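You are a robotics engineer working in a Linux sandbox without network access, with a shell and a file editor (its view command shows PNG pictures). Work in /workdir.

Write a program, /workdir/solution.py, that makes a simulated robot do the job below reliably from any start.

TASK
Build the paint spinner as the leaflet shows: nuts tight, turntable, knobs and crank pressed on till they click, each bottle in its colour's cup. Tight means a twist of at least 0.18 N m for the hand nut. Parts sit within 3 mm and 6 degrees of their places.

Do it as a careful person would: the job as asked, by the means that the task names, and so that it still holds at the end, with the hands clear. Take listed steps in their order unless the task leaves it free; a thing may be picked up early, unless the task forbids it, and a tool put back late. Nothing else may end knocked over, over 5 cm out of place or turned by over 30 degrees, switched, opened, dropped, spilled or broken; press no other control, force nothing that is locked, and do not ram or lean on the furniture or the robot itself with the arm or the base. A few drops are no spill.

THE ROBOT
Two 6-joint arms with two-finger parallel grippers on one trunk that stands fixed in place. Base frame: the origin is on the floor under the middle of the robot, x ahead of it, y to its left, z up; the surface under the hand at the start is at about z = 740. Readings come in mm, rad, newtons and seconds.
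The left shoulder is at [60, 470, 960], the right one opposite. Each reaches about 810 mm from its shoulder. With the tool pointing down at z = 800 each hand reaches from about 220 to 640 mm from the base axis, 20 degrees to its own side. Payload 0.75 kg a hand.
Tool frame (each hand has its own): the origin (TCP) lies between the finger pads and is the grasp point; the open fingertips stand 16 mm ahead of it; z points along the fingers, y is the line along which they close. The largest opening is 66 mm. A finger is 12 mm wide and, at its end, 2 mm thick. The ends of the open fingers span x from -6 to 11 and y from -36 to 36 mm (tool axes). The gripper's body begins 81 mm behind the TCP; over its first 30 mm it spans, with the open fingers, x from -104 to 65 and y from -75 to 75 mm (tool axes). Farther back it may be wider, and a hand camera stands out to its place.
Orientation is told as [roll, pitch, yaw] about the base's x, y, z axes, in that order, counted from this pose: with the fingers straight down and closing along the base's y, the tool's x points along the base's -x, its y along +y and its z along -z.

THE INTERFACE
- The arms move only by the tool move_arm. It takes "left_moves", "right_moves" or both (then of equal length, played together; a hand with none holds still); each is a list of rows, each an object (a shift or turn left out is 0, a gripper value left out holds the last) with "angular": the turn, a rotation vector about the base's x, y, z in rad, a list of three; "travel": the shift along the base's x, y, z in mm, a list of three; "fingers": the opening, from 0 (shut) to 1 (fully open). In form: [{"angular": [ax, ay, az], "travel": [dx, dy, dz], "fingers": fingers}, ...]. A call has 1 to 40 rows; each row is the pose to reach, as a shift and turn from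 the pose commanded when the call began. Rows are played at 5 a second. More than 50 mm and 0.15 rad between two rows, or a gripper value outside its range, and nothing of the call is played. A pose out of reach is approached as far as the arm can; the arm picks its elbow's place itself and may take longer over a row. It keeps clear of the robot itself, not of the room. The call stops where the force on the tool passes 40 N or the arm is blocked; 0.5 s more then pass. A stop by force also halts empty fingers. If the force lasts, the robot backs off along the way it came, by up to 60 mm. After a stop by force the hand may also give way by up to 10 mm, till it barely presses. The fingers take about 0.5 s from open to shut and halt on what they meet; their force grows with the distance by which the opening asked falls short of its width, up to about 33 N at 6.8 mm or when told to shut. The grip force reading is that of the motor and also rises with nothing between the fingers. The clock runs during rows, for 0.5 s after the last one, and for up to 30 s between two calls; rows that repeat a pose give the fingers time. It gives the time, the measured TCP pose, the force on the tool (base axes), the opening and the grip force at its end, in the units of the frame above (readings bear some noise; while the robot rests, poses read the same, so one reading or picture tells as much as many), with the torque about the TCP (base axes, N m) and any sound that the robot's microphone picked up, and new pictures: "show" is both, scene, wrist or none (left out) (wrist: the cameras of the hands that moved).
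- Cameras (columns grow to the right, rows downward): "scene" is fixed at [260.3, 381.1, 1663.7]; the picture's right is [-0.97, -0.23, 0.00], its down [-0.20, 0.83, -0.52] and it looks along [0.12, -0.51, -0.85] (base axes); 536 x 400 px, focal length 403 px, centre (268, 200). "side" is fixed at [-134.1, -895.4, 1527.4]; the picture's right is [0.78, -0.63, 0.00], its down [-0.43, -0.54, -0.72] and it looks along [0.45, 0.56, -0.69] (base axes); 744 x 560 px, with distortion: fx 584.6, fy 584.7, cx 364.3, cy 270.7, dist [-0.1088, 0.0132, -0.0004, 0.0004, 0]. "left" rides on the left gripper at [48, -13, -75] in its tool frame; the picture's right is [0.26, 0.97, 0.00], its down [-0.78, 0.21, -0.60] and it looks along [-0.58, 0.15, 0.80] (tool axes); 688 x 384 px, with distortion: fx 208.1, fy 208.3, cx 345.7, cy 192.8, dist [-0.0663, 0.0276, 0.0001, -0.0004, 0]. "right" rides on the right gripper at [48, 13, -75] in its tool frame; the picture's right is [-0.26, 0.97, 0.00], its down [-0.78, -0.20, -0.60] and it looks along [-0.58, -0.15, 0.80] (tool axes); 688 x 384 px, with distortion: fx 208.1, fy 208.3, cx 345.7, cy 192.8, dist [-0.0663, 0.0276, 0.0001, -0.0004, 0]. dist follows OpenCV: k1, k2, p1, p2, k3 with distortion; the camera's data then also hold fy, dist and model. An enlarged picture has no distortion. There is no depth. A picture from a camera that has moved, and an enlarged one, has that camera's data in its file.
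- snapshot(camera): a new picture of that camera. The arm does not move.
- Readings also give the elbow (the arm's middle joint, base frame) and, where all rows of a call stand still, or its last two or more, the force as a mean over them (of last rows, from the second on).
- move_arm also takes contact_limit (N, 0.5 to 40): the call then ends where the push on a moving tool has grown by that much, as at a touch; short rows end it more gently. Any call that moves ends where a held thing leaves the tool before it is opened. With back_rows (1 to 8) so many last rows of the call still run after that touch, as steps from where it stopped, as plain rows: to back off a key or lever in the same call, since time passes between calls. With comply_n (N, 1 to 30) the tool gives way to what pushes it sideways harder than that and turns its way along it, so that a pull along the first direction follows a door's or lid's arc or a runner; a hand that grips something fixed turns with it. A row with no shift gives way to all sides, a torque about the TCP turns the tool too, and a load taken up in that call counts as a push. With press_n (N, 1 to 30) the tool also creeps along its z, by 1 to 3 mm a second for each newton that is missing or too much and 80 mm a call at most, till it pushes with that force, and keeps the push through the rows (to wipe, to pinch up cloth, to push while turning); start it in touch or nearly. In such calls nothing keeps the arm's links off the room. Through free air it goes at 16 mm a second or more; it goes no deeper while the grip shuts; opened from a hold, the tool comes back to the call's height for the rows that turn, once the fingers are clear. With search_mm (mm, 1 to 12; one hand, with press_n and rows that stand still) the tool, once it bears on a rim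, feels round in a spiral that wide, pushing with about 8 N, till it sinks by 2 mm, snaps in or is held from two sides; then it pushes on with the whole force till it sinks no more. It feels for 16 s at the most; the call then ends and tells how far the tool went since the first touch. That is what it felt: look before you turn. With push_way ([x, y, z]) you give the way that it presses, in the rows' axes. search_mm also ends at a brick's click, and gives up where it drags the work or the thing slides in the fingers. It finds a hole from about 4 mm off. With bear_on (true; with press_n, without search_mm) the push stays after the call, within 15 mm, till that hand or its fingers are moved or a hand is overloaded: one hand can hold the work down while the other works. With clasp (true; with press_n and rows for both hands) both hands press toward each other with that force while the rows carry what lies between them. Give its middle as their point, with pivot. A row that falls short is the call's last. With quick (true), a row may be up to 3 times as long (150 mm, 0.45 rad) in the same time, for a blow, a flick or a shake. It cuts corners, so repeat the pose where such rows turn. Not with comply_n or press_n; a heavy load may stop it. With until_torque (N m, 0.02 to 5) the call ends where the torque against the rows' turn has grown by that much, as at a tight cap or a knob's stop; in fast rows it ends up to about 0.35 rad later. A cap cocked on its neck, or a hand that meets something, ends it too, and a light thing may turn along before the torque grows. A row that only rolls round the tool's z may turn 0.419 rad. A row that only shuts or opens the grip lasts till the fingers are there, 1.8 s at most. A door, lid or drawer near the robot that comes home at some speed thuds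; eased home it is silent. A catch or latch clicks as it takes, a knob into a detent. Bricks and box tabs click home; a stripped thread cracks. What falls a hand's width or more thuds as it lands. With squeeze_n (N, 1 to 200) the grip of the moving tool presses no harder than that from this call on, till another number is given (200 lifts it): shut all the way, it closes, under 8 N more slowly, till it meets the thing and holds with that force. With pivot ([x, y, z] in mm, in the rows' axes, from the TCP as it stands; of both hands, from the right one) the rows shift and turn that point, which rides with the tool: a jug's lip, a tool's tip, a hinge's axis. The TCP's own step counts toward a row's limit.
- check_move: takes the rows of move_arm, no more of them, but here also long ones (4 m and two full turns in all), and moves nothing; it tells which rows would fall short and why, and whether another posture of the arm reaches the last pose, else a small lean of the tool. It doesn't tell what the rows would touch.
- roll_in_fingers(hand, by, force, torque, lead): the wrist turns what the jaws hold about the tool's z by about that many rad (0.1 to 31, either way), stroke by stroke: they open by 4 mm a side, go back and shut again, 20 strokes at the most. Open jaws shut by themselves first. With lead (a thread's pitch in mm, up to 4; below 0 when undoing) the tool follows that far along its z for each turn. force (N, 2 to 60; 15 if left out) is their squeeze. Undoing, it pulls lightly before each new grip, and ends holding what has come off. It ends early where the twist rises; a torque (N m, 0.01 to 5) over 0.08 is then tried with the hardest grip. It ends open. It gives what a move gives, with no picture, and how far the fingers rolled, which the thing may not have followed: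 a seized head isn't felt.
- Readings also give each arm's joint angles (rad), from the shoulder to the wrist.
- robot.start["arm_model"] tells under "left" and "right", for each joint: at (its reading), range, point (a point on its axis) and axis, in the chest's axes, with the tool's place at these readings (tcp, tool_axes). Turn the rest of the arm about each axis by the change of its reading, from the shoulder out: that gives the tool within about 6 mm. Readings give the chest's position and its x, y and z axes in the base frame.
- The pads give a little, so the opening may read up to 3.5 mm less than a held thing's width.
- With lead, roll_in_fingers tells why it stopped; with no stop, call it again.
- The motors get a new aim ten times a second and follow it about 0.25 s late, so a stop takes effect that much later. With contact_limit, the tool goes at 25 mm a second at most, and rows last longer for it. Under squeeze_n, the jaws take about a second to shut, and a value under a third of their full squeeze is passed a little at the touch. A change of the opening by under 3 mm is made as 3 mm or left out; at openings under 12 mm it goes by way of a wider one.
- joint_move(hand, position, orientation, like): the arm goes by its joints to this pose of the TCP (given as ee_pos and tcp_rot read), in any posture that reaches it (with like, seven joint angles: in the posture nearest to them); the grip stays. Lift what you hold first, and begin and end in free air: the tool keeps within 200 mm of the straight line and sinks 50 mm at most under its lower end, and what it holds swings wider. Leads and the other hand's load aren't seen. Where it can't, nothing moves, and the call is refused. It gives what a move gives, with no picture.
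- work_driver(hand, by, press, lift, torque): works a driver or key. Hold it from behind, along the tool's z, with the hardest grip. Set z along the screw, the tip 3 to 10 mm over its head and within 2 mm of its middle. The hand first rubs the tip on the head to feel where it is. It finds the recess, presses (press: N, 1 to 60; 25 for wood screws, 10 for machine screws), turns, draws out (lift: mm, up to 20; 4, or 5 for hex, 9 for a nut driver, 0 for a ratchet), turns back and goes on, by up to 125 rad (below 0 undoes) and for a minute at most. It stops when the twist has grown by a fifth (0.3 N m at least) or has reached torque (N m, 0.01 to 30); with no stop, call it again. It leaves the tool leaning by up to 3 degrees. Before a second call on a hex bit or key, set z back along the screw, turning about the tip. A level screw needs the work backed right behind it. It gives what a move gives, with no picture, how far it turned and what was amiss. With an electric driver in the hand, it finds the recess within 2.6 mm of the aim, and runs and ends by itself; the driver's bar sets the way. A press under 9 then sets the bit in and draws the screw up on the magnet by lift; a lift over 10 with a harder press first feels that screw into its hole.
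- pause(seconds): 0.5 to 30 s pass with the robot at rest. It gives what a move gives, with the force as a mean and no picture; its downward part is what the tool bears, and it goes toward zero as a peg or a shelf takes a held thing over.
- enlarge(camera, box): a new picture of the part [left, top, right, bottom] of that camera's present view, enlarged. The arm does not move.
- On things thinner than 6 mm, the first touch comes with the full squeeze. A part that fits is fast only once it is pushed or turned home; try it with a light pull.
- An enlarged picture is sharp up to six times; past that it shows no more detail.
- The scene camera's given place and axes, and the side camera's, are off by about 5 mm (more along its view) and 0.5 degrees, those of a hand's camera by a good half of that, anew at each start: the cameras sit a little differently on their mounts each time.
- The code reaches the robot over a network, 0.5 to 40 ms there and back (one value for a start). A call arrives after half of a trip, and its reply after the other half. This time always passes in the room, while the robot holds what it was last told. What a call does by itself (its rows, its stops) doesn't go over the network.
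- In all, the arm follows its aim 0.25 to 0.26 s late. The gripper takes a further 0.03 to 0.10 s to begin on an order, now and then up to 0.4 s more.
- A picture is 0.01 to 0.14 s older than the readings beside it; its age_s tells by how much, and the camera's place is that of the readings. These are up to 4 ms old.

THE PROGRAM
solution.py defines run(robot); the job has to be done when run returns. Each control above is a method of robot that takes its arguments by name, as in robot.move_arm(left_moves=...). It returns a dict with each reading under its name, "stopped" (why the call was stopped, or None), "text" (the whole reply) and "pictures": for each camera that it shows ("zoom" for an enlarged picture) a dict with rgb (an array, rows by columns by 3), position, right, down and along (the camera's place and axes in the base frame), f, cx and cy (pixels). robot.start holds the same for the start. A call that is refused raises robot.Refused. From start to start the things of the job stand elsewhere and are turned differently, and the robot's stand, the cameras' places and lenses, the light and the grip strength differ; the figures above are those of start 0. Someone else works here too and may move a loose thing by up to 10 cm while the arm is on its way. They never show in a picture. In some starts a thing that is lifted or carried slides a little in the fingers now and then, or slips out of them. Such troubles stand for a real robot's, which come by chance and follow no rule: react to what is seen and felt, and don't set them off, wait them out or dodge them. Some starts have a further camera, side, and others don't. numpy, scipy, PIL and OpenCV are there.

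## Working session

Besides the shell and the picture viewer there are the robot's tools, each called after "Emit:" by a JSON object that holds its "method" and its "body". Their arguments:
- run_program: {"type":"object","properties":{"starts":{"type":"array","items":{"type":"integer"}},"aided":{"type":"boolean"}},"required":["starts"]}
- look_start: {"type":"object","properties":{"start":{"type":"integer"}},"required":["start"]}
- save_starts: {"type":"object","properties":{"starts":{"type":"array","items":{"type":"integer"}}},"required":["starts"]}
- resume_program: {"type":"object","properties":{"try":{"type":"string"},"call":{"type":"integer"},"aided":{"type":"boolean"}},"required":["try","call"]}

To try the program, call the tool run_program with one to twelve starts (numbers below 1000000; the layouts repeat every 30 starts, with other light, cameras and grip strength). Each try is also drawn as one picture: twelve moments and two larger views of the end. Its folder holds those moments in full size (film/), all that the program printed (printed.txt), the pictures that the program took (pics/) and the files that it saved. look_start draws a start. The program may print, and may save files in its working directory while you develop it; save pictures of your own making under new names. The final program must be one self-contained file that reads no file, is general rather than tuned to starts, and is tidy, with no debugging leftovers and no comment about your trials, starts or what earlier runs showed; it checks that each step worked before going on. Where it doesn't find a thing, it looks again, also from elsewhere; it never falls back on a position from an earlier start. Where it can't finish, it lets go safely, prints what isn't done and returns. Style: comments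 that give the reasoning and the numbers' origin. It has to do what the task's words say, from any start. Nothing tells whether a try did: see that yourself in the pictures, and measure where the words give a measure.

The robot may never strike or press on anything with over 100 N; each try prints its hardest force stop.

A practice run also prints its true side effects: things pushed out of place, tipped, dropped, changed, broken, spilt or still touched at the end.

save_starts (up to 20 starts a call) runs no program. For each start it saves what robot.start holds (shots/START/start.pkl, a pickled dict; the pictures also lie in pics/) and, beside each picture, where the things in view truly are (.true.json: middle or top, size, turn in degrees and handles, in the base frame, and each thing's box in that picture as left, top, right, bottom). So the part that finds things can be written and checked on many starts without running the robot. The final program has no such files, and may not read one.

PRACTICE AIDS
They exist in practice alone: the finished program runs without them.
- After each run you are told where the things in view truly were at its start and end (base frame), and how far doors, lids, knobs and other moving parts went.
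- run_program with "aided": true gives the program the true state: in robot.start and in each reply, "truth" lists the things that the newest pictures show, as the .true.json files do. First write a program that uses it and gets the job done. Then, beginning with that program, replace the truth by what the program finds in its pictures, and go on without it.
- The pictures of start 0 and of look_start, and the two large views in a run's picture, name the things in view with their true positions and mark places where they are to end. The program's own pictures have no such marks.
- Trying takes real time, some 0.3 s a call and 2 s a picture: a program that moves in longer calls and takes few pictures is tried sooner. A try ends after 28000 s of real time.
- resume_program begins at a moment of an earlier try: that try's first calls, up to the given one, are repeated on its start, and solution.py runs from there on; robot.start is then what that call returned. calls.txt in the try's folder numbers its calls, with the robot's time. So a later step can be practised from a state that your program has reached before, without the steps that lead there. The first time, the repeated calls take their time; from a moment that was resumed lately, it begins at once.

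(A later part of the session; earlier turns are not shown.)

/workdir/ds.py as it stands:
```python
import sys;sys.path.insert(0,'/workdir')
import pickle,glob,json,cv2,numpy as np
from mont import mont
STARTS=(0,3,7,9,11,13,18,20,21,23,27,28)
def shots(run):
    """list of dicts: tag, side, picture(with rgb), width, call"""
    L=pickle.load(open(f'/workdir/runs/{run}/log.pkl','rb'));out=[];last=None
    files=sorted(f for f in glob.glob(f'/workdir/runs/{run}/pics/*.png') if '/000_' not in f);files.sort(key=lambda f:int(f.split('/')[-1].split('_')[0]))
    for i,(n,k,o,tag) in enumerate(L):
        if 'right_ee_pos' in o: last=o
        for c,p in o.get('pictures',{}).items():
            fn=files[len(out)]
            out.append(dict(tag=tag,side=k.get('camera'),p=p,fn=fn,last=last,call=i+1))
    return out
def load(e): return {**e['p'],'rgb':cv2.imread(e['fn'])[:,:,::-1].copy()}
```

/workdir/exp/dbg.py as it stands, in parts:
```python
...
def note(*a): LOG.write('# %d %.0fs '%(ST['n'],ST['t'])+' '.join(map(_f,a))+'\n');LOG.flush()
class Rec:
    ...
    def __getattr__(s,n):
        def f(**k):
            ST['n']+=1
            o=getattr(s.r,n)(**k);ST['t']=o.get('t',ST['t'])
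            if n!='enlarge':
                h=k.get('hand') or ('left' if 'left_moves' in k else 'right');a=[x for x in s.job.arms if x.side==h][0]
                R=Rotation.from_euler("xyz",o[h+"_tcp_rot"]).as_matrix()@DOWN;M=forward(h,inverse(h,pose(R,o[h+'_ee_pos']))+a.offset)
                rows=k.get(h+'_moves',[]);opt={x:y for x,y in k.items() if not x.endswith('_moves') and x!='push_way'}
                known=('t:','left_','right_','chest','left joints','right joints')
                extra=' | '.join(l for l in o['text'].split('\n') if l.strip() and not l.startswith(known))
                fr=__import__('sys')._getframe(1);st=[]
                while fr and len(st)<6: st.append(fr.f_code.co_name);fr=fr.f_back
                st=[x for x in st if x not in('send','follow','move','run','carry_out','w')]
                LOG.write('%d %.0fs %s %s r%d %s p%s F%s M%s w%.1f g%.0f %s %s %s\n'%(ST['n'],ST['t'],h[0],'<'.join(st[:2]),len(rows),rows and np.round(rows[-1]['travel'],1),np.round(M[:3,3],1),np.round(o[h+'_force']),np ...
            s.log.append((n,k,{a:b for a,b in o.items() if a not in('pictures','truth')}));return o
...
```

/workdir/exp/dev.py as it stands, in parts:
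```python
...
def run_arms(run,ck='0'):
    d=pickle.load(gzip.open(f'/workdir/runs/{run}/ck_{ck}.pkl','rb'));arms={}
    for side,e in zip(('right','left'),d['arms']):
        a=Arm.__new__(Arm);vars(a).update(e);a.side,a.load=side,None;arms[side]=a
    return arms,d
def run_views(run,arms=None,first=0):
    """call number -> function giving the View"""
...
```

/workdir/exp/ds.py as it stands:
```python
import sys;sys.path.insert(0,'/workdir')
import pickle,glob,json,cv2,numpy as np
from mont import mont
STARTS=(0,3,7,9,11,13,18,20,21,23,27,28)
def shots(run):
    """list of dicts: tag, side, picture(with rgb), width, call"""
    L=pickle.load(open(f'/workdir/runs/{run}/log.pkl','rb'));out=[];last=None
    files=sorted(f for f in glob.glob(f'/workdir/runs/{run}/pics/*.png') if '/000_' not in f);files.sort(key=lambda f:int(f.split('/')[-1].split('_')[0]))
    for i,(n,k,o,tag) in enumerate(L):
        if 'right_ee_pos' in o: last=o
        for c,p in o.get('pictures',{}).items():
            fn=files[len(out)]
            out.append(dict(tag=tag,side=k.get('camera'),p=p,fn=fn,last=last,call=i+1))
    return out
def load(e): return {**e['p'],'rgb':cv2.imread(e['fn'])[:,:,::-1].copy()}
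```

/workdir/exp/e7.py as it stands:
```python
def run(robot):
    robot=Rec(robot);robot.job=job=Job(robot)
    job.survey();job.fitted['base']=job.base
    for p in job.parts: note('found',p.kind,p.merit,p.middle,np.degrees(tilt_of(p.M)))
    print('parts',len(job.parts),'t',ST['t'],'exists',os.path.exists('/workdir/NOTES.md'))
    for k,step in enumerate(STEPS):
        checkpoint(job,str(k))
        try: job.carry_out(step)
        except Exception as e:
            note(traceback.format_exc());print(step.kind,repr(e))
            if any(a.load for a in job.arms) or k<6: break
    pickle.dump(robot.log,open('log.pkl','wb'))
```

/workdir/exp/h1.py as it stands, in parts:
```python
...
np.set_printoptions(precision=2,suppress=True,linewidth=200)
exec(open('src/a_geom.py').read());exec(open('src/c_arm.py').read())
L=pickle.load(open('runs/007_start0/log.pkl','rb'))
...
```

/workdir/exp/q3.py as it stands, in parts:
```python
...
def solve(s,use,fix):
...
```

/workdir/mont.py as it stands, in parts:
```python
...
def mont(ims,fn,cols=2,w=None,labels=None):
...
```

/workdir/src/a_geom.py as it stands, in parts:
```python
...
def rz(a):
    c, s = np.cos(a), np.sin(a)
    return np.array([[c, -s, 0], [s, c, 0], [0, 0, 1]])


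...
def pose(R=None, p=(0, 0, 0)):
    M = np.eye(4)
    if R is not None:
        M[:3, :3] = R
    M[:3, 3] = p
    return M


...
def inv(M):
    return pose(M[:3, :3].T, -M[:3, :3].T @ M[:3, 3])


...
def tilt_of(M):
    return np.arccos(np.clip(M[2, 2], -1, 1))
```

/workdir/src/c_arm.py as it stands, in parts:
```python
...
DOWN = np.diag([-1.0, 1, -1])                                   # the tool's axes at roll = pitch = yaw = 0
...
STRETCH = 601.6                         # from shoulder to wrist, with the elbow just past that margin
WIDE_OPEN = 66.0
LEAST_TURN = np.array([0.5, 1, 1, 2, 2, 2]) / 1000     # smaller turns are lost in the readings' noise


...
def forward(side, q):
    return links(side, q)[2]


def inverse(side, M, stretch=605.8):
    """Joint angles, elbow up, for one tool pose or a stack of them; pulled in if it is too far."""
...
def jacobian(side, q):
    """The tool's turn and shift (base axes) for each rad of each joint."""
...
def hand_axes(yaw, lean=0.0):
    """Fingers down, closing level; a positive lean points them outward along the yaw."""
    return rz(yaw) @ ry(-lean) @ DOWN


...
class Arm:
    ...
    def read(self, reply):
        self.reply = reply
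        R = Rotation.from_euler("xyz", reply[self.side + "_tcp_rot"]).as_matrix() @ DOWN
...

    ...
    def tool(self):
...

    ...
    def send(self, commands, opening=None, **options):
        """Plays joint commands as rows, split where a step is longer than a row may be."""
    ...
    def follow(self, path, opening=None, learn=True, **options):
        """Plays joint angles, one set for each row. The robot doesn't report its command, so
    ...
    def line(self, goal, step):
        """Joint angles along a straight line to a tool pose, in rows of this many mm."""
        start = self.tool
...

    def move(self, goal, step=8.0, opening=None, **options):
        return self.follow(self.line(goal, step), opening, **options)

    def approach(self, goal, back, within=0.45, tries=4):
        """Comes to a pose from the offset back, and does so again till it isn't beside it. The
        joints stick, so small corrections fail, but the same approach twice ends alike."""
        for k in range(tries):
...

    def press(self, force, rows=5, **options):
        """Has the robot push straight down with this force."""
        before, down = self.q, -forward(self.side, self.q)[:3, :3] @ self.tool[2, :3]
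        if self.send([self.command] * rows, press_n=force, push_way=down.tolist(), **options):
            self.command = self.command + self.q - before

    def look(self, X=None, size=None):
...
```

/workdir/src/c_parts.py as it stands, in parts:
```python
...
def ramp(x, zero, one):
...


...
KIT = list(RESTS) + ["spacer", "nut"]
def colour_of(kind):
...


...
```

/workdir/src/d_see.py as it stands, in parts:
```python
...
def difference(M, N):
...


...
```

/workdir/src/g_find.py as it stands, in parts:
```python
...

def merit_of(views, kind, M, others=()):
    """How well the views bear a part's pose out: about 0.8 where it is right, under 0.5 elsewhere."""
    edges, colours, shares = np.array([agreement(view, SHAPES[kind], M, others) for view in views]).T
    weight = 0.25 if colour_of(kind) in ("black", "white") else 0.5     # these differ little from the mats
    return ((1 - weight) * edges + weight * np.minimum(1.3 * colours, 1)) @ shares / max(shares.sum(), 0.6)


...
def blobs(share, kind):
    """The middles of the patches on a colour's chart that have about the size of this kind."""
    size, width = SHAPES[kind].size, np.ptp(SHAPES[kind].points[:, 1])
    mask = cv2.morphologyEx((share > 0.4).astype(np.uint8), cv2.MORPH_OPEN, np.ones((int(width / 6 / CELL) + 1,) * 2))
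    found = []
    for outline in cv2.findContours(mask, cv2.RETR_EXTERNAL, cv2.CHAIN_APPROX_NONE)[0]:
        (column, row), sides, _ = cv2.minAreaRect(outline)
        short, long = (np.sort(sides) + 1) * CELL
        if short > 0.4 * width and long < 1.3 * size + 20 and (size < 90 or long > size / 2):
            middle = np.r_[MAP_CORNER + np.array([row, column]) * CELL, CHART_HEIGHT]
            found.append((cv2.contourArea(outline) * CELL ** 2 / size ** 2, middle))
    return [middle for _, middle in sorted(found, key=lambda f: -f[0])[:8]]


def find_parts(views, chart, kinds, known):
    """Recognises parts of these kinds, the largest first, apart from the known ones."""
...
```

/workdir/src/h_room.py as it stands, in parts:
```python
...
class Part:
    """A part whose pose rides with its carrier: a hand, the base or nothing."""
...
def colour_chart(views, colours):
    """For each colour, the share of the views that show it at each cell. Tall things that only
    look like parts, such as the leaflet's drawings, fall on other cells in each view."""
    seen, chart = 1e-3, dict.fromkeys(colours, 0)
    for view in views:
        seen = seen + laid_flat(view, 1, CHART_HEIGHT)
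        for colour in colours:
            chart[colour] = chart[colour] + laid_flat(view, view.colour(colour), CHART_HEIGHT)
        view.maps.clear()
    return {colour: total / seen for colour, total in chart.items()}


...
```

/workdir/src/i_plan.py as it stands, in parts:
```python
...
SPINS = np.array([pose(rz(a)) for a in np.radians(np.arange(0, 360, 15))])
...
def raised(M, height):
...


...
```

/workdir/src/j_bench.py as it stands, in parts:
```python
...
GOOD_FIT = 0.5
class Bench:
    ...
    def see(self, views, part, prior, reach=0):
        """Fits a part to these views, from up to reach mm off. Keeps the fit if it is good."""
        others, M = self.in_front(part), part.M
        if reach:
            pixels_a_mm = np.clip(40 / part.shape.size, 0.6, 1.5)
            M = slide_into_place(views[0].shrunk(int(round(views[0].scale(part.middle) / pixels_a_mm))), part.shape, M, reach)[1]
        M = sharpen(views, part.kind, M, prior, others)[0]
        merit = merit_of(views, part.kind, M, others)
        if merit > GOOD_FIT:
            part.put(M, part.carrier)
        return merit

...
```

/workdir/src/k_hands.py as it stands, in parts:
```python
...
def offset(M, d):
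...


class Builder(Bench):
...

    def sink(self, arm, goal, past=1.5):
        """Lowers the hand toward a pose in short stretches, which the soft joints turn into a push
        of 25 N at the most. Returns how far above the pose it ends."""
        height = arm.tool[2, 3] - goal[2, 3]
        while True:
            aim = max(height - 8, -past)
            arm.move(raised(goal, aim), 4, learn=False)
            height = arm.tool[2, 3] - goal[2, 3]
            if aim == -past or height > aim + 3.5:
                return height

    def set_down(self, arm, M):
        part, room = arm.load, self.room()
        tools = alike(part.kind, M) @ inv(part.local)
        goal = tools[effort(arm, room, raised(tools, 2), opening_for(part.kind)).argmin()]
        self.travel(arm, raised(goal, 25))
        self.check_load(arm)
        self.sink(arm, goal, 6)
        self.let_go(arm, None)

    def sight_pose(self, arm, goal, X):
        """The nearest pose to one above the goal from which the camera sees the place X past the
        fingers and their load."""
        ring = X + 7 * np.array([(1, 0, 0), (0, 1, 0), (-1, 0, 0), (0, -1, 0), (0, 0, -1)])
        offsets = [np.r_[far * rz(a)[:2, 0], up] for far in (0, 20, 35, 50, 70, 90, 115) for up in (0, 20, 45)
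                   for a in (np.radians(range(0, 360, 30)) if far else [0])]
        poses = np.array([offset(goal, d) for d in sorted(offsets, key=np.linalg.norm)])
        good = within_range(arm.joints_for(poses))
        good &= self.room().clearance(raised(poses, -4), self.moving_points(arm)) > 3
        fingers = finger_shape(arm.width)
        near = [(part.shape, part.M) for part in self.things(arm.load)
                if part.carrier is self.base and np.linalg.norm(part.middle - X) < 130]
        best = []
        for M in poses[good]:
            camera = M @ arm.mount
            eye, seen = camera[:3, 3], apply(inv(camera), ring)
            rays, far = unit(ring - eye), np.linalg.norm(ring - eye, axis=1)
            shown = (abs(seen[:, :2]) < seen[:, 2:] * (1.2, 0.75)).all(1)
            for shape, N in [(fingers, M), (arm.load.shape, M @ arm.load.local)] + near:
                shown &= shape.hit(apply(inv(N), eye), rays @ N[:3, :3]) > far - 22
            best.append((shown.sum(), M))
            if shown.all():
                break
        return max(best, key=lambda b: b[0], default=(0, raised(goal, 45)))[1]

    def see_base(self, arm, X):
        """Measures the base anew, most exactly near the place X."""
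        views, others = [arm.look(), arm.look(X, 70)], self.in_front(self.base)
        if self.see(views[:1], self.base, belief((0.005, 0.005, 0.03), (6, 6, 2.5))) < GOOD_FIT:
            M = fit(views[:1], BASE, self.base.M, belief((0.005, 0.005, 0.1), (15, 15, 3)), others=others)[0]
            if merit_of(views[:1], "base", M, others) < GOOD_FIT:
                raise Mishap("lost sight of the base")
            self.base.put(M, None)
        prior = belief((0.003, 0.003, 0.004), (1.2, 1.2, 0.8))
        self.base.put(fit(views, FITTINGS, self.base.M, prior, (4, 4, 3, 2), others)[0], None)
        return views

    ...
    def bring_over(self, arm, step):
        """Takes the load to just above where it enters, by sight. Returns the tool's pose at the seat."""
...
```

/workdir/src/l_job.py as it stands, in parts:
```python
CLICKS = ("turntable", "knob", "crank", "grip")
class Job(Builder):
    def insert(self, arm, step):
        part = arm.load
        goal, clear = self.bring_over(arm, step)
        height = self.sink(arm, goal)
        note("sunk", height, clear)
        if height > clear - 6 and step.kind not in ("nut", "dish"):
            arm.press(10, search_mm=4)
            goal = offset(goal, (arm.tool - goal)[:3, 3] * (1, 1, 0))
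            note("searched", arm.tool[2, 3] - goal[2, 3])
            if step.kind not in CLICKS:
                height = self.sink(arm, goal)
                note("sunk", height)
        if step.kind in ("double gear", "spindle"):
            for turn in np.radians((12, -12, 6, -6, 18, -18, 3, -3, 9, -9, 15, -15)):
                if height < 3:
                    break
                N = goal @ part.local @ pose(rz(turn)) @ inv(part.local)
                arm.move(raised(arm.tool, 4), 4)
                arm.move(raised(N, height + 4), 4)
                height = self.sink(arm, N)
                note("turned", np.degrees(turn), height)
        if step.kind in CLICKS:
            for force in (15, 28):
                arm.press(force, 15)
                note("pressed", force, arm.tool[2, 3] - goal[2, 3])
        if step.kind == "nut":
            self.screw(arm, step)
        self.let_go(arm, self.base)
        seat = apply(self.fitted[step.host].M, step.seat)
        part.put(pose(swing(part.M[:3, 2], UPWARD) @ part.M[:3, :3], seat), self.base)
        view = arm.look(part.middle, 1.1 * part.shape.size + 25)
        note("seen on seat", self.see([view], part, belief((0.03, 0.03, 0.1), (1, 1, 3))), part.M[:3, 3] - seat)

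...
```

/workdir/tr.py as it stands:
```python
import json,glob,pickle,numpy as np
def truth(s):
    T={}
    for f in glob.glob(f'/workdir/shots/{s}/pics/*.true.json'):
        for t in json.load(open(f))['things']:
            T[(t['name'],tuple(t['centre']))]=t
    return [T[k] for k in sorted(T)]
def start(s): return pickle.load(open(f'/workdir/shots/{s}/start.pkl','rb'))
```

```bash
cd /workdir; grep -v '^#' runs/012_start24/log.txt | cut -c1-330 | sed -n '5,24p'; grep -n 'press_n\|contact_limit' runs/012_start24/log.txt | cut -c1-520
```

```text
99 162s r <module><_run_code r8 [  3.3   4.1 -27.3] p[ 352.6 -240.5  762.9] F[-2. -2.  1.] M[ 0.01 -0.04  0.02] w0.0 g25   
100 163s r raw<<module> r3 [ 0  0 -2] p[ 352.3 -240.6  761. ] F[-2. -2.  2.] M[-0.02  0.    0.05] w0.0 g25   
101 164s r raw<<module> r3 [ 0  0 -2] p[ 351.8 -240.9  758.6] F[-2. -3.  2.] M[-0.08  0.07  0.01] w0.0 g26   
102 165s r raw<<module> r3 [ 0  0 -2] p[ 351.9 -240.8  756.8] F[-2. -2.  1.] M[-0.07  0.06  0.03] w0.0 g25   
103 166s r raw<<module> r3 [ 0  0 -2] p[ 352.  -240.7  755.2] F[-1. -2.  2.] M[-0.09  0.09 -0.03] w0.0 g26   
104 168s r raw<<module> r3 [ 0  0 -2] p[ 352.1 -240.6  754.1] F[-2. -2.  4.] M[-0.06  0.07 -0.04] w0.0 g26   
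105 169s r raw<<module> r3 [ 0  0 -2] p[ 352.2 -240.6  754.1] F[-5. -5.  9.] M[-0.13  0.14 -0.02] w0.0 g26   
106 170s r raw<<module> r3 [ 0  0 -2] p[ 352.3 -240.7  754. ] F[-8. -6. 16.] M[-0.15  0.15 -0.04] w0.0 g25   
107 171s r raw<<module> r3 [ 0  0 -2] p[ 352.4 -240.7  754. ] F[-9. -8. 21.] M[-0.17  0.19 -0.02] w0.0 g25   
108 172s r raw<<module> r3 [ 0  0 -2] p[ 352.4 -240.7  754. ] F[-12. -11.  26.] M[-0.23  0.25 -0.01] w0.0 g25   
109 173s r raw<<module> r3 [ 0  0 -2] p[ 352.5 -240.7  754. ] F[-13. -12.  31.] M[-0.26  0.3   0.  ] w0.0 g26   
110 174s r raw<<module> r3 [ 0  0 -2] p[ 351.6 -240.3  753.9] F[ 0.  1. -1.] M[-0.02  0.04 -0.04] w0.0 g0  stopped in row 3 (right hand): the force on the tool passed its limit at 40 N (the readings are from after the stop); the commanded pose is now the measured one stops so far: 1, the hardest at 40 N | stopped in row 3 (right
111 175s r raw<<module> r3 [ 0  0 -2] p[ 352.5 -239.7  754. ] F[-0.  1.  1.] M[-0.08  0.08  0.  ] w0.0 g0   stops so far: 1, the hardest at 40 N
112 176s r raw<<module> r3 [ 0  0 -2] p[ 352.9 -239.6  754. ] F[ 0. -1.  3.] M[-0.12  0.13  0.02] w0.0 g0   stops so far: 1, the hardest at 40 N
113 177s r raw<<module> r3 [ 0  0 -2] p[ 353.  -239.5  754. ] F[-4. -2.  7.] M[-0.14  0.15 -0.03] w0.0 g0   stops so far: 1, the hardest at 40 N
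114 178s r raw<<module> r3 [0 0 2] p[ 353.  -239.5  754. ] F[-3. -2.  7.] M[-0.03  0.03  0.  ] w0.0 g0   stops so far: 1, the hardest at 40 N
115 180s r raw<<module> r3 [0 0 2] p[ 353.  -239.5  754. ] F[-2. -0.  7.] M[ 0.    0.05 -0.02] w0.0 g0   stops so far: 1, the hardest at 40 N
116 181s r raw<<module> r3 [0 0 2] p[ 353.  -239.5  754. ] F[0. 1. 6.] M[ 0.04 -0.01 -0.01] w0.0 g0   stops so far: 1, the hardest at 40 N
117 182s r raw<<module> r3 [0 0 2] p[ 352.9 -239.5  754. ] F[2. 2. 2.] M[ 0.08 -0.09  0.01] w0.0 g0   stops so far: 1, the hardest at 40 N
118 183s r raw<<module> r3 [0 0 2] p[ 351. -241.  754.] F[ 0.  0. -1.] M[ 0.07 -0.09  0.04] w0.0 g0   stops so far: 1, the hardest at 40 N
47:141 213s r raw<<module> r15 [0 0 0] p[ 351.3 -242.9  754. ] F[3. 3. 6.] M[ 0.09 -0.1   0.  ] w0.0 g0 {'press_n': 5}  stops so far: 1, the hardest at 40 N
68:162 241s r raw<<module> r15 [0 0 0] p[ 353.  -242.7  754.1] F[-6. -5. 18.] M[-0.25  0.25 -0.04] w0.0 g0 {'press_n': 15}  stops so far: 1, the hardest at 40 N
89:183 267s r raw<<module> r15 [0 0 0] p[ 355.5 -240.6  754.2] F[-2.  1.  5.] M[-0.02  0.    0.  ] w0.0 g0 {'press_n': 28} stopped in row 7 (right hand): the force on the tool passed its limit at 49 N (the readings are from after the stop); the commanded pose is now the measured one stops so far: 2, the hardest at 49 N | stopped in row 7 (right hand): the force on the tool passed its limit at 49 N (the readings are from after the stop); the commanded pose is now the measured one
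110:204 309s r raw<<module> r15 [0 0 0] p[ 354.3 -241.1  754.4] F[4. 9. 8.] M[ 0.    0.11 -0.05] w0.0 g0 {'press_n': 20, 'search_mm': 2}  the right tool went since the first touch: [0.4, 0.3, 0.1] | stops so far: 2, the hardest at 49 N
131:225 337s r raw<<module> r15 [0 0 0] p[ 351.3 -242.3  754.1] F[-7. -5. 22.] M[-0.22  0.3  -0.03] w0.0 g0 {'press_n': 15, 'bear_on': True}  stops so far: 2, the hardest at 49 N
152:246 364s r <module><_run_code r13 [  0   0 -26] p[ 355.  -240.8  754. ] F[-2. -2.  7.] M[-0.05  0.04  0.02] w0.0 g0 {'contact_limit': 3} stopped in row 12 (right hand): the force on the tool changed by as much as was asked; the commanded pose now lies on the row's line, as far along as the tool got stops so far: 2, the hardest at 49 N | stopped in row 12 (right hand): the force on the tool changed by as much as was asked; the commanded pose now lies on the row's line, as far along as the tool got
```

```bash
cd /workdir
cat > exp/u5.py <<'E'
from dev import *
L=pickle.load(open('/workdir/runs/012_start24/log.pkl','rb'))
rd=lambda o,side:pose(Rotation.from_euler('xyz',o[side+'_tcp_rot']).as_matrix()@DOWN,o[side+'_ee_pos'])
W=[np.r_[np.array(o['right_moment']),np.array(o['right_mean force'])/1000*1000] for n,k,o in L[9:15]]
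q=inverse('right',rd(L[10][2],'right'));J=jacobian('right',q);J[3:]/=1000
dW=np.polyfit(np.arange(6),np.array(W),1)[0];print(q,dW)
dq=np.linalg.solve(J,[0,0,0,0,0,-0.002]);print('dq',dq*1e3,'tau',-J.T@dW,'K',-J.T@dW/dq)
K=np.array([43,265,227,78,37,10.4]);print('model',-np.linalg.solve(J.T,K*dq))
for r in (300,370,450,550,600):
    q=inverse('right',pose(hand_axes(0),(60+r,-470,800)));J=jacobian('right',q);J[3:]/=1000
    C=J@np.diag(1/K)@J.T;print(r,'compliance mm/N',C[3:,3:].ravel()*1e3,'stiff',np.linalg.inv(C)[3:,5]/1e3)
E
python3 exp/u5.py
```

```text
[ 0.68  0.49  2.02 -0.06  0.65  0.01] [-0.04  0.04  0.01 -2.21 -1.74  5.27]
dq [ 0.    5.45 -0.12 -0.39 -5.32  0.49] tau [-0.    1.31 -0.38  0.01 -0.63  0.01] K [-2.21e+15  2.40e+02  3.16e+03 -1.92e+01  1.19e+02  1.84e+01]
model [ 0.26 -0.2   0.01 -1.99 -1.61  4.47]
300 compliance mm/N [2.03 0.   0.53 0.   2.27 0.   0.53 0.   0.48] stiff [-1.18  0.    2.96]
370 compliance mm/N [1.94 0.   0.6  0.   3.42 0.   0.6  0.   0.7 ] stiff [-0.89  0.    1.95]
450 compliance mm/N [1.81 0.   0.67 0.   5.03 0.   0.67 0.   1.02] stiff [-0.69  0.    1.31]
550 compliance mm/N [1.58 0.   0.71 0.   7.48 0.   0.71 0.   1.49] stiff [-0.3   0.    0.85]
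600 compliance mm/N [1.38 0.   0.65 0.   8.88 0.   0.65 0.   1.75] stiff [9.42 0.   1.12]
```

```bash
cd /workdir && cat > exp/u6.py <<'E'
from dev import *
# offline find on a run's survey views
def survey_of(run):
    arms,d=run_arms(run);V=run_views(run,arms);L=pickle.load(open(f'/workdir/runs/{run}/log.pkl','rb'))
    ns=[n for n in V if n<=d['n']];vs=[V[n]() for n in ns]
    low=[v for v in vs if abs(v.tool[2,3]-1020)<25 and v.f<260 and tilt_of(v.tool@pose(DOWN))<0.45]
    return arms,d,vs,low
if __name__=='__main__':
    run=sys.argv[1];arms,d,vs,low=survey_of(run);print(len(vs),len(low),[int(v.f) for v in vs])
    chart=colour_chart(low,{colour_of(k) for k in KIT}|{'wood','mat'})
    im=np.dstack([chart['white'],chart['black'],chart['mat']*0.5])[::-1,::-1]
    mont([(np.clip(im,0,1)*255).astype(np.uint8),(np.clip(d['rest']['heights'][::-1,::-1,None]-735,0,100)*2.5*np.ones(3)).astype(np.uint8)],'v/a.jpg',1,1300)
    t=time.time()
    for p in find_parts(low,chart,KIT,[Part('base',d['parts'][0][1])]): print(p.kind,'%.2f'%p.merit,p.middle)
    print(time.time()-t)
E
rm -f v/a.jpg; python3 exp/u6.py 011_start24; grep found runs/011_start{1,5,12}/log.txt | cut -d' ' -f5- | awk '{printf "%s; ", $0}' | cut -c1-3000
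```

```text
45 0 [302, 332, 355, 385, 470, 432, 409, 359, 482, 490, 476, 634, 589, 733, 702, 738, 589, 592, 803, 694, 781, 366, 366, 366, 366, 366, 366, 366, 366, 366, 366, 366, 366, 366, 366, 366, 366, 366, 366, 366, 366, 366, 366, 366, 366]
guard 0.95 [567.87  89.31 766.41] 0.12; bridge 0.93 [ 363.5  -684.92  761.78] 3.02; dish 0.90 [347.71 109.2  749.91] 0.30; crank gear 0.61 [ 491.58 -538.99  776.49] 1.20; double gear 0.79 [ 373.51 -515.85  763.67] 0.86; turntable 0.85 [579.58 -55.84 752.14] 0.86; knob 0.89 [452.53  91.52 754.14] 0.58; spindle 0.71 [486.06 -85.68 776.95] 0.53; crank 0.80 [ 264.59 -572.36  754.27] 3.50; nut 0.77 [ 278.61 -512.43  757.64] 2.35; nut 0.74 [361.08 -21.42 750.66] 4.61; blue bottle 0.87 [ 339.83 -584.58  785.58] 0.44; red bottle 0.82 [ 506.02 -619.48  783.8 ] 0.47; yellow bottle 0.83 [ 616.73 -588.98  780.62] 0.96; spacer 0.87 [396.34 -48.39 763.07] 3.92; spacer 0.78 [ 310.94 -409.85  761.28] 2.34; grip 0.74 [ 247.31 -615.57  750.02] 88.09; guard 0.95 [592.6   84.39 763.94] 0.23; bridge 0.92 [ 442.29 -700.11  761.16] 4.20; dish 0.89 [410.58 164.54 751.24] 0.53; crank gear 0.69 [ 553.5  -539.22  774.92] 0.19; double gear 0.89 [ 433.51 -530.33  761.87] 0.94; turntable 0.91 [607.62 -74.23 753.57] 0.70; knob 0.87 [289.92  68.77 752.22] 14.05; spindle 0.77 [428.48 -84.89 776.05] 0.18; crank 0.83 [ 305.59 -624.83  753.77] 2.71; nut 0.85 [304.71 -31.02 753.72] 2.93; nut 0.84 [ 291.39 -510.83  753.62] 3.56; blue bottle 0.89 [ 432.37 -643.64  782.06] 0.56; red bottle 0.89 [ 662.46 -627.68  779.65] 0.86; yellow bottle 0.89 [ 589.8  -650.31  782.62] 0.51; spacer 0.96 [ 359.24 -488.76  763.8 ] 2.29; spacer 0.69 [488.64 -65.38 761.04] 2.86; grip 0.84 [ 415.65 -601.8   750.77] 85.51; guard 0.94 [580.06  82.5  765.72] 0.20; bridge 0.89 [ 397.41 -689.02  762.44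] 3.12; dish 0.85 [396.04 205.51 747.89] 6.00; crank gear 0.64 [ 515.93 -534.21  776.22] 1.31; double gear 0.80 [ 396.89 -519.82  762.91] 1.30; turntable 0.87 [ 634.04 -105.65  753.77] 0.53; knob 0.91 [436.38  56.05 755.89] 0.23; spindle 0.75 [482.26 -47.58 776.23] 3.96; crank 0.82 [ 310.31 -601.6   753.22] 3.86; nut 0.80 [ 286.96 -515.34  753.05] 6.84; nut 0.70 [409.97   2.96 748.51] 7.32; blue bottle 0.88 [ 415.04 -620.06  783.73] 0.25; red bottle 0.87 [ 513.08 -626.33  784.58] 0.59; yellow bottle 0.87 [ 616.05 -561.03  780.77] 0.93; spacer 0.81 [359.21 -42.07 762.94] 2.59; spacer 0.77 [ 346.07 -347.31  762.06] 1.43; grip 0.79 [ 378.65 -615.15  749.41] 90.30; Traceback (most recent call last):
  File "/workdir/exp/u6.py", line 14, in <module>
    for p in find_parts(low,chart,KIT,[Part('base',d['parts'][0][1])]): print(p.kind,'%.2f'%p.merit,p.middle)
             ~~~~~~~~~~^^^^^^^^^^^^^^^^^^^^^^^^^^^^^^^^^^^^^^^^^^^^^^^
  File "/workdir/src/g_find.py", line 79, in find_parts
    on_table = cv2.blur((chart["wood"] + chart["mat"]).astype(np.float32), (101, 101)) > 0.2
                        ^^^^^^^^^^^^^^^^^^^^^^^^^^^^^^^^^^^^^
AttributeError: 'float' object has no attribute 'astype'
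```

View /workdir/v/a.jpg

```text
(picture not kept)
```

```bash
cd /workdir && python3 - <<'E'
p='exp/u6.py';s=open(p).read()
s=s.replace("low=[v for v in vs if abs(v.tool[2,3]-1020)<25 and v.f<260 and tilt_of(v.tool@pose(DOWN))<0.45]","low=[v for v in vs if abs(v.f-vs[-1].f)<4 and v.tool[2,3]<1050]")
s=s.replace("print(len(vs),len(low),[int(v.f) for v in vs])","print(len(vs),len(low))")
s=s.replace("mont([(np.clip(im,0,1)*255).astype(np.uint8),(np.clip(d['rest']['heights'][::-1,::-1,None]-735,0,100)*2.5*np.ones(3)).astype(np.uint8)],'v/a.jpg',1,1300)","mont([(np.clip(im,0,1)*255).astype(np.uint8)],'v/a.jpg',1,1300)")
open(p,'w').write(s)
E
rm -f v/a.jpg; python3 exp/u6.py 011_start24 | tail -5
```

```text
yellow bottle 0.91 [ 705.46 -608.13  780.32]
spacer 0.95 [ 531.69 -121.1   762.75]
spacer 0.94 [ 366.25 -497.12  763.2 ]
grip 0.82 [ 391.96 -655.99  749.91]
26.54618000984192
```

View /workdir/v/a.jpg

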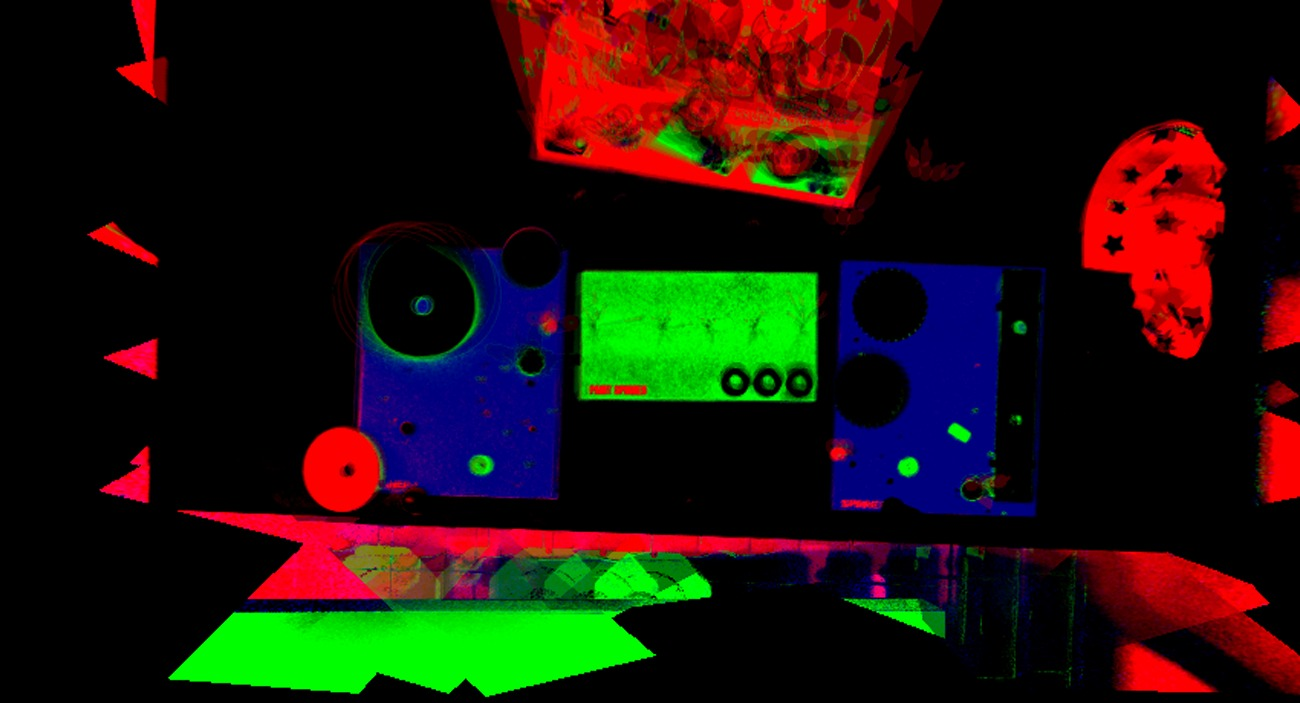

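```bash
cd /workdir && python3 - <<'E'
def sub(p,a,b):
    s=open(p).read();assert a in s,(p,a);open(p,'w').write(s.replace(a,b))
sub('src/h_room.py','return {colour: total / seen for colour, total in chart.items()}','return {colour: total / np.maximum(seen, 2.5) for colour, total in chart.items()}')
sub('src/h_room.py','seen, chart = 1e-3,','seen, chart = 0,')
sub('src/g_find.py','key=lambda f: -f[0])[:8]]','key=lambda f: -f[0])[:12]]')
sub('src/g_find.py','''def merit_of(views, kind, M, others=()):
    """How well the views bear a part's pose out: about 0.8 where it is right, under 0.5 elsewhere."""''','''def merit_of(views, kind, M, others=(), in_view=0.6):
    """How well the views bear a part's pose out: about 0.8 where it is right, under 0.5 elsewhere,
    and less where a smaller share of it than in_view is in the pictures."""''')
sub('src/g_find.py','max(shares.sum(), 0.6)','max(shares.sum(), in_view)')
sub('src/j_bench.py','merit = merit_of(views, part.kind, M, others)\n        if merit > GOOD_FIT:','merit = merit_of(views, part.kind, M, others, 0.2)\n        if merit > GOOD_FIT:')
sub('src/k_hands.py','merit_of(views[:1], "base", M, others)','merit_of(views[:1], "base", M, others, 0.2)')
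sub('src/k_hands.py','ring = X + 7 * np.array([(1, 0, 0), (0, 1, 0), (-1, 0, 0), (0, -1, 0), (0, 0, -1)])','ring = X + np.r_[14 * SPINS[::4, :3, 0], [(0, 0, -12)]]')
sub('src/c_arm.py','''    def move(self, goal, step=8.0, opening=None, **options):
        return self.follow(self.line(goal, step), opening, **options)

    def approach(self, goal, back, within=0.45, tries=4):''','''    def move(self, goal, step=8.0, opening=None, **options):
        """A straight move; after a slow one, two more rows let the joints come to rest."""
        path = self.line(goal, step)
        return self.follow(path + path[-1:] * (2 if step < 10 else 0), opening, **options)

    def approach(self, goal, back, within=0.8, tries=3):''')
sub('src/c_arm.py','''    def press(self, force, rows=5, **options):
        """Has the robot push straight down with this force."""
        before, down = self.q, -forward(self.side, self.q)[:3, :3] @ self.tool[2, :3]
        if self.send([self.command] * rows, press_n=force, push_way=down.tolist(), **options):
            self.command = self.command + self.q - before
''','''    def push(self, force):
        """A step toward pushing straight down with this force. A command that simply lay deeper
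        would push half as hard outward too, so each joint is led by its own share of the load."""
        sideways = self.force[:2] * ramp(np.linalg.norm(self.force[:2]), 2, 6)
        missing = np.r_[0, 0, 0, 0.6 * sideways, np.clip(self.force[2] - force, -15, 8)]
        return self.send([self.command + jacobian(self.side, self.q).T @ missing / 1000 / STIFFNESS] * 3)

    def feel_round(self, width):
        """Has the robot search in a spiral for the hole under the load."""
        before, down = self.q, -forward(self.side, self.q)[:3, :3] @ self.tool[2, :3]
        if self.send([self.command] * 3, press_n=8, search_mm=width, push_way=down.tolist()):
            self.command = self.command + self.q - before
''')
sub('src/c_arm.py','WIDE_OPEN = 66.0\n','WIDE_OPEN = 66.0\nSTIFFNESS = np.array([43, 265, 227, 78, 37, 10.4])      # N m a rad; fits the force of a push on the table\n')
s=open('src/k_hands.py').read()
a=s.index('    def sink(');b=s.index('    def set_down')
s=s[:a]+'''    def sink(self, arm, goal, past=3.0):
        """Lowers the hand toward a pose in short stretches, which the soft joints turn into a push
        of 15 N at the most. Returns how far above the pose it is held up."""
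        height = arm.tool[2, 3] - goal[2, 3]
        while True:
            before, aim = height, max(height - 7, -past)
            arm.move(raised(goal, aim), 3.5, learn=False)
            height = arm.tool[2, 3] - goal[2, 3]
            if height < 1 - past or height > before - 1:
                return height

'''+s[b:]
open('src/k_hands.py','w').write(s)
s=open('src/l_job.py').read()
a=s.index('    def insert(');b=s.index('        if step.kind == "nut":')
s=s[:a]+'''    def insert(self, arm, step):
        part = arm.load
        goal, clear = self.bring_over(arm, step)
        note("over", (arm.tool - goal)[:3, 3], np.degrees(difference(arm.tool, goal)[:3]))
        height = self.sink(arm, goal, 0.5 if step.kind == "dish" else 3)
        note("sunk", height, clear, (arm.tool - goal)[:2, 3])
        if height > clear - 4.5 and step.kind not in ("nut", "dish"):
            arm.feel_round(3)
            note("searched", (arm.tool - goal)[:3, 3])
            goal = offset(goal, (arm.tool - goal)[:3, 3] * (1, 1, 0))
            height = arm.tool[2, 3] - goal[2, 3]
        if step.kind in ("double gear", "spindle"):
            for turn in np.radians((12, -12, 6, -6, 18)):
                if height < 5:
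                    break
                N = goal @ part.local @ pose(rz(turn)) @ inv(part.local)
                arm.move(raised(arm.tool, 5), 4, learn=False)
                arm.move(raised(N, height + 4), 8, learn=False)
                height = self.sink(arm, N)
                note("turned", np.degrees(turn), height)
        if step.kind in CLICKS:
            lead = arm.command - arm.q
            for force in (12, 17, 22, 26, 30, 32, 32):
                arm.push(force)
                note("pressed", force, (arm.tool - goal)[:3, 3], arm.force)
            arm.send([arm.q + lead] * 2)
'''+s[b:]
open('src/l_job.py','w').write(s)
sub('exp/dbg.py',"known=('t:',","known=('stop','t:',")
sub('exp/dbg.py',"np.round(o[h+'_force'])","np.round(o.get(h+'_mean force',o[h+'_force']))")
sub('exp/dbg.py',"o['stopped'] or ''","(o['stopped'] or '')[:110]")
E
./build.sh exp/dbg.py exp/e7.py
```

```text
1910 solution.py
```

Emit:
{"method": "run_program", "body": {"starts": [1,5,12,24]}}

```text
start 1: the program ran to its end; ended at 831 s after 421 calls; force stops 0; side effects: spinner bowl is still touched; picture: runs/013_start1/film.png
truly, at the start (base frame, mm): spinner base middle [432.0, -273.0, 771.0], turned 161.0 degrees; crank gear middle [497.0, -532.0, 776.0], turned -100.0 degrees; double gear middle [379.0, -512.0, 762.0], turned -100.0 degrees; spindle gear middle [481.0, -78.0, 778.0], turned -92.0 degrees; spacer middle [394.0, -43.0, 763.0], turned -95.0 degrees; spacer middle [312.0, -406.0, 757.0], turned 7.0 degrees; gear bridge middle [370.0, -681.0, 762.0], turned -10.0 degrees; splash guard middle [564.0, 96.0, 768.0], turned -95.0 degrees; paper dish middle [344.0, 114.0, 753.0], turned 0.0 degrees; squeeze bottle middle [513.0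, -613.0, 783.0], turned -54.0 degrees; squeeze bottle middle [622.0, -580.0, 778.0], turned -118.0 degrees; squeeze bottle middle [345.0, -582.0, 783.0], turned 85.0 degrees; hand nut middle [357.0, -16.0, 753.0], turned -9.0 degrees; hand nut middle [283.0, -509.0, 753.0], turned 98.0 degrees; crank middle [270.0, -570.0, 756.0], turned -10.0 degrees; crank grip middle [253.0, -613.0, 754.0], turned -136.0 degrees
truly, at the end (base frame, mm): spinner base middle [427.0, -278.0, 771.0], turned 164.0 degrees; crank gear middle [352.0, -267.0, 779.0], turned -47.0 degrees; double gear middle [409.0, -284.0, 765.0], turned -67.0 degrees; spindle gear middle [467.0, -301.0, 781.0], turned -115.0 degrees; spacer middle [293.0, -250.0, 766.0], turned -144.0 degrees; spacer middle [556.0, -326.0, 766.0], turned 121.0 degrees; gear bridge middle [423.0, -289.0, 799.0], turned 163.0 degrees; splash guard middle [402.0, -294.0, 871.0], turned 107.0 degrees; paper dish middle [344.0, 113.0, 753.0], turned 0.0 degrees; squeeze bottle middle [513.0, -614.0, 783.0], turned -54.0 degrees; squeeze bottle middle [622.0, -580.0, 778.0], turned -118.0 degrees; squeeze bottle middle [346.0, -582.0, 783.0], turned 85.0 degrees; hand nut middle [293.0, -250.0, 797.0], turned -13.0 degrees; crank middle [270.0, -570.0, 756.0], turned -10.0 degrees; crank grip middle [253.0, -613.0, 754.0], turned 130.0 degrees; turntable middle [575.0, -48.0, 757.0], turned 85.0 degrees
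parts 17 t 236.4 exists True
nut Failure('no hand can bring the nut to its place')
guard Mishap("can't be seen in the hand")

start 5: the program ran to its end; ended at 739 s after 428 calls; force stops 0; side effects: none; picture: runs/013_start5/film.png
truly, at the start (base frame, mm): spinner base middle [466.0, -285.0, 771.0], turned -94.0 degrees; crank gear middle [545.0, -545.0, 776.0], turned -95.0 degrees; double gear middle [425.0, -536.0, 762.0], turned -95.0 degrees; spindle gear middle [426.0, -92.0, 778.0], turned -3.0 degrees; spacer middle [490.0, -78.0, 763.0], turned 45.0 degrees; spacer middle [353.0, -494.0, 763.0], turned 159.0 degrees; gear bridge middle [432.0, -705.0, 762.0], turned -5.0 degrees; splash guard middle [593.0, 74.0, 768.0], turned -67.0 degrees; paper dish middle [412.0, 157.0, 753.0], turned -100.0 degrees; squeeze bottle middle [653.0, -635.0, 778.0], turned -53.0 degrees; squeeze bottle middle [579.0, -657.0, 783.0], turned 153.0 degrees; squeeze bottle middle [421.0, -648.0, 783.0], turned -76.0 degrees; hand nut middle [305.0, -37.0, 753.0], turned 60.0 degrees; hand nut middle [283.0, -514.0, 753.0], turned -104.0 degrees; crank middle [295.0, -627.0, 756.0], turned -173.0 degrees; crank grip middle [407.0, -606.0, 754.0], turned -8.0 degrees
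truly, at the end (base frame, mm): spinner base middle [466.0, -285.0, 771.0], turned -94.0 degrees; crank gear middle [470.0, -360.0, 779.0], turned -25.0 degrees; double gear middle [474.0, -300.0, 765.0], turned -53.0 degrees; spindle gear middle [480.0, -240.0, 781.0], turned -38.0 degrees; spacer middle [487.0, -149.0, 766.0], turned -4.0 degrees; spacer middle [466.0, -422.0, 766.0], turned -158.0 degrees; gear bridge middle [476.0, -285.0, 791.0], turned -94.0 degrees; splash guard middle [453.0, -63.0, 770.0], turned -38.0 degrees; paper dish middle [412.0, 157.0, 753.0], turned -100.0 degrees; squeeze bottle middle [653.0, -635.0, 778.0], turned -53.0 degrees; squeeze bottle middle [578.0, -656.0, 783.0], turned 153.0 degrees; squeeze bottle middle [420.0, -648.0, 783.0], turned -76.0 degrees; hand nut middle [486.0, -149.0, 802.0], turned -123.0 degrees; hand nut middle [465.0, -422.0, 801.0], turned -39.0 degrees; crank middle [294.0, -627.0, 756.0], turned -173.0 degrees; crank grip middle [405.0, -608.0, 754.0], turned -98.0 degrees
parts 17 t 149.0 exists True
guard Mishap("can't be seen in the hand")

start 12: the program ran to its end; ended at 871 s after 391 calls; force stops 0; side effects: spinner bowl is still touched; picture: runs/013_start12/film.png
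truly, at the start (base frame, mm): spinner base middle [462.0, -276.0, 771.0], turned -99.0 degrees; crank gear middle [507.0, -538.0, 776.0], turned -97.0 degrees; double gear middle [387.0, -523.0, 762.0], turned -97.0 degrees; spindle gear middle [474.0, -51.0, 779.0], turned -8.0 degrees; spacer middle [354.0, -47.0, 763.0], turned 96.0 degrees; spacer middle [339.0, -351.0, 757.0], turned 150.0 degrees; gear bridge middle [387.0, -692.0, 762.0], turned -7.0 degrees; splash guard middle [574.0, 78.0, 768.0], turned -99.0 degrees; paper dish middle [389.0, 202.0, 752.0], turned -177.0 degrees; squeeze bottle middle [503.0, -630.0, 783.0], turned -30.0 degrees; squeeze bottle middle [607.0, -565.0, 778.0], turned 1.0 degrees; squeeze bottle middle [405.0, -623.0, 783.0], turned -97.0 degrees; hand nut middle [402.0, 0.0, 753.0], turned -166.0 degrees; hand nut middle [277.0, -520.0, 753.0], turned 83.0 degrees; crank middle [299.0, -603.0, 756.0], turned -154.0 degrees; crank grip middle [369.0, -616.0, 754.0], turned 88.0 degrees
truly, at the end (base frame, mm): spinner base middle [460.0, -276.0, 771.0], turned -99.0 degrees; crank gear middle [458.0, -351.0, 779.0], turned -73.0 degrees; double gear middle [468.0, -292.0, 765.0], turned -69.0 degrees; spindle gear middle [477.0, -233.0, 781.0], turned -6.0 degrees; spacer middle [492.0, -142.0, 766.0], turned 56.0 degrees; spacer middle [449.0, -413.0, 766.0], turned 115.0 degrees; gear bridge middle [470.0, -277.0, 789.0], turned -99.0 degrees; splash guard middle [396.0, -271.0, 836.0], turned 129.0 degrees; paper dish middle [389.0, 202.0, 752.0], turned -177.0 degrees; squeeze bottle middle [502.0, -630.0, 783.0], turned -30.0 degrees; squeeze bottle middle [607.0, -565.0, 778.0], turned 1.0 degrees; squeeze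 bottle middle [405.0, -623.0, 783.0], turned -97.0 degrees; hand nut middle [491.0, -142.0, 798.0], turned 25.0 degrees; hand nut middle [449.0, -413.0, 800.0], turned 124.0 degrees; crank middle [298.0, -603.0, 756.0], turned -153.0 degrees; crank grip middle [370.0, -616.0, 754.0], turned -1.0 degrees
parts 17 t 149.7 exists True
guard Mishap('lost sight of the base')

start 24: the program ran to its end; ended at 668 s after 405 calls; force stops 0; side effects: spinner bowl is still touched; picture: runs/013_start24/film.png
truly, at the start (base frame, mm): spinner base middle [519.0, -319.0, 771.0], turned -91.0 degrees; crank gear middle [556.0, -568.0, 776.0], turned -92.0 degrees; double gear middle [441.0, -539.0, 762.0], turned 82.0 degrees; spindle gear middle [482.0, -101.0, 778.0], turned 52.0 degrees; spacer middle [530.0, -125.0, 763.0], turned -62.0 degrees; spacer middle [362.0, -501.0, 763.0], turned -41.0 degrees; gear bridge middle [449.0, -732.0, 762.0], turned -2.0 degrees; splash guard middle [560.0, 44.0, 768.0], turned -92.0 degrees; paper dish middle [343.0, 145.0, 752.0], turned 174.0 degrees; squeeze bottle middle [654.0, -504.0, 778.0], turned -2.0 degrees; squeeze bottle middle [704.0, -611.0, 778.0], turned 44.0 degrees; squeeze bottle middle [314.0, -676.0, 783.0], turned -16.0 degrees; hand nut middle [348.0, -34.0, 753.0], turned 88.0 degrees; hand nut middle [344.0, -591.0, 753.0], turned 48.0 degrees; crank middle [287.0, -581.0, 756.0], turned -111.0 degrees; crank grip middle [389.0, -659.0, 754.0], turned -123.0 degrees
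truly, at the end (base frame, mm): spinner base middle [518.0, -319.0, 771.0], turned -91.0 degrees; crank gear middle [527.0, -394.0, 779.0], turned -84.0 degrees; double gear middle [528.0, -334.0, 765.0], turned 106.0 degrees; spindle gear middle [529.0, -274.0, 781.0], turned 38.0 degrees; spacer middle [530.0, -182.0, 766.0], turned -74.0 degrees; spacer middle [527.0, -456.0, 766.0], turned -27.0 degrees; gear bridge middle [529.0, -319.0, 789.0], turned -91.0 degrees; splash guard middle [509.0, -291.0, 857.0], turned -9.0 degrees; paper dish middle [343.0, 145.0, 752.0], turned 174.0 degrees; squeeze bottle middle [654.0, -504.0, 778.0], turned -2.0 degrees; squeeze bottle middle [704.0, -611.0, 778.0], turned 44.0 degrees; squeeze bottle middle [313.0, -676.0, 783.0], turned -16.0 degrees; hand nut middle [530.0, -182.0, 802.0], turned -69.0 degrees; hand nut middle [526.0, -456.0, 802.0], turned -90.0 degrees; crank middle [287.0, -581.0, 756.0], turned -111.0 degrees; crank grip middle [390.0, -660.0, 754.0], turned -33.0 degrees
parts 17 t 147.1 exists True
guard Mishap("can't be seen in the hand")
```

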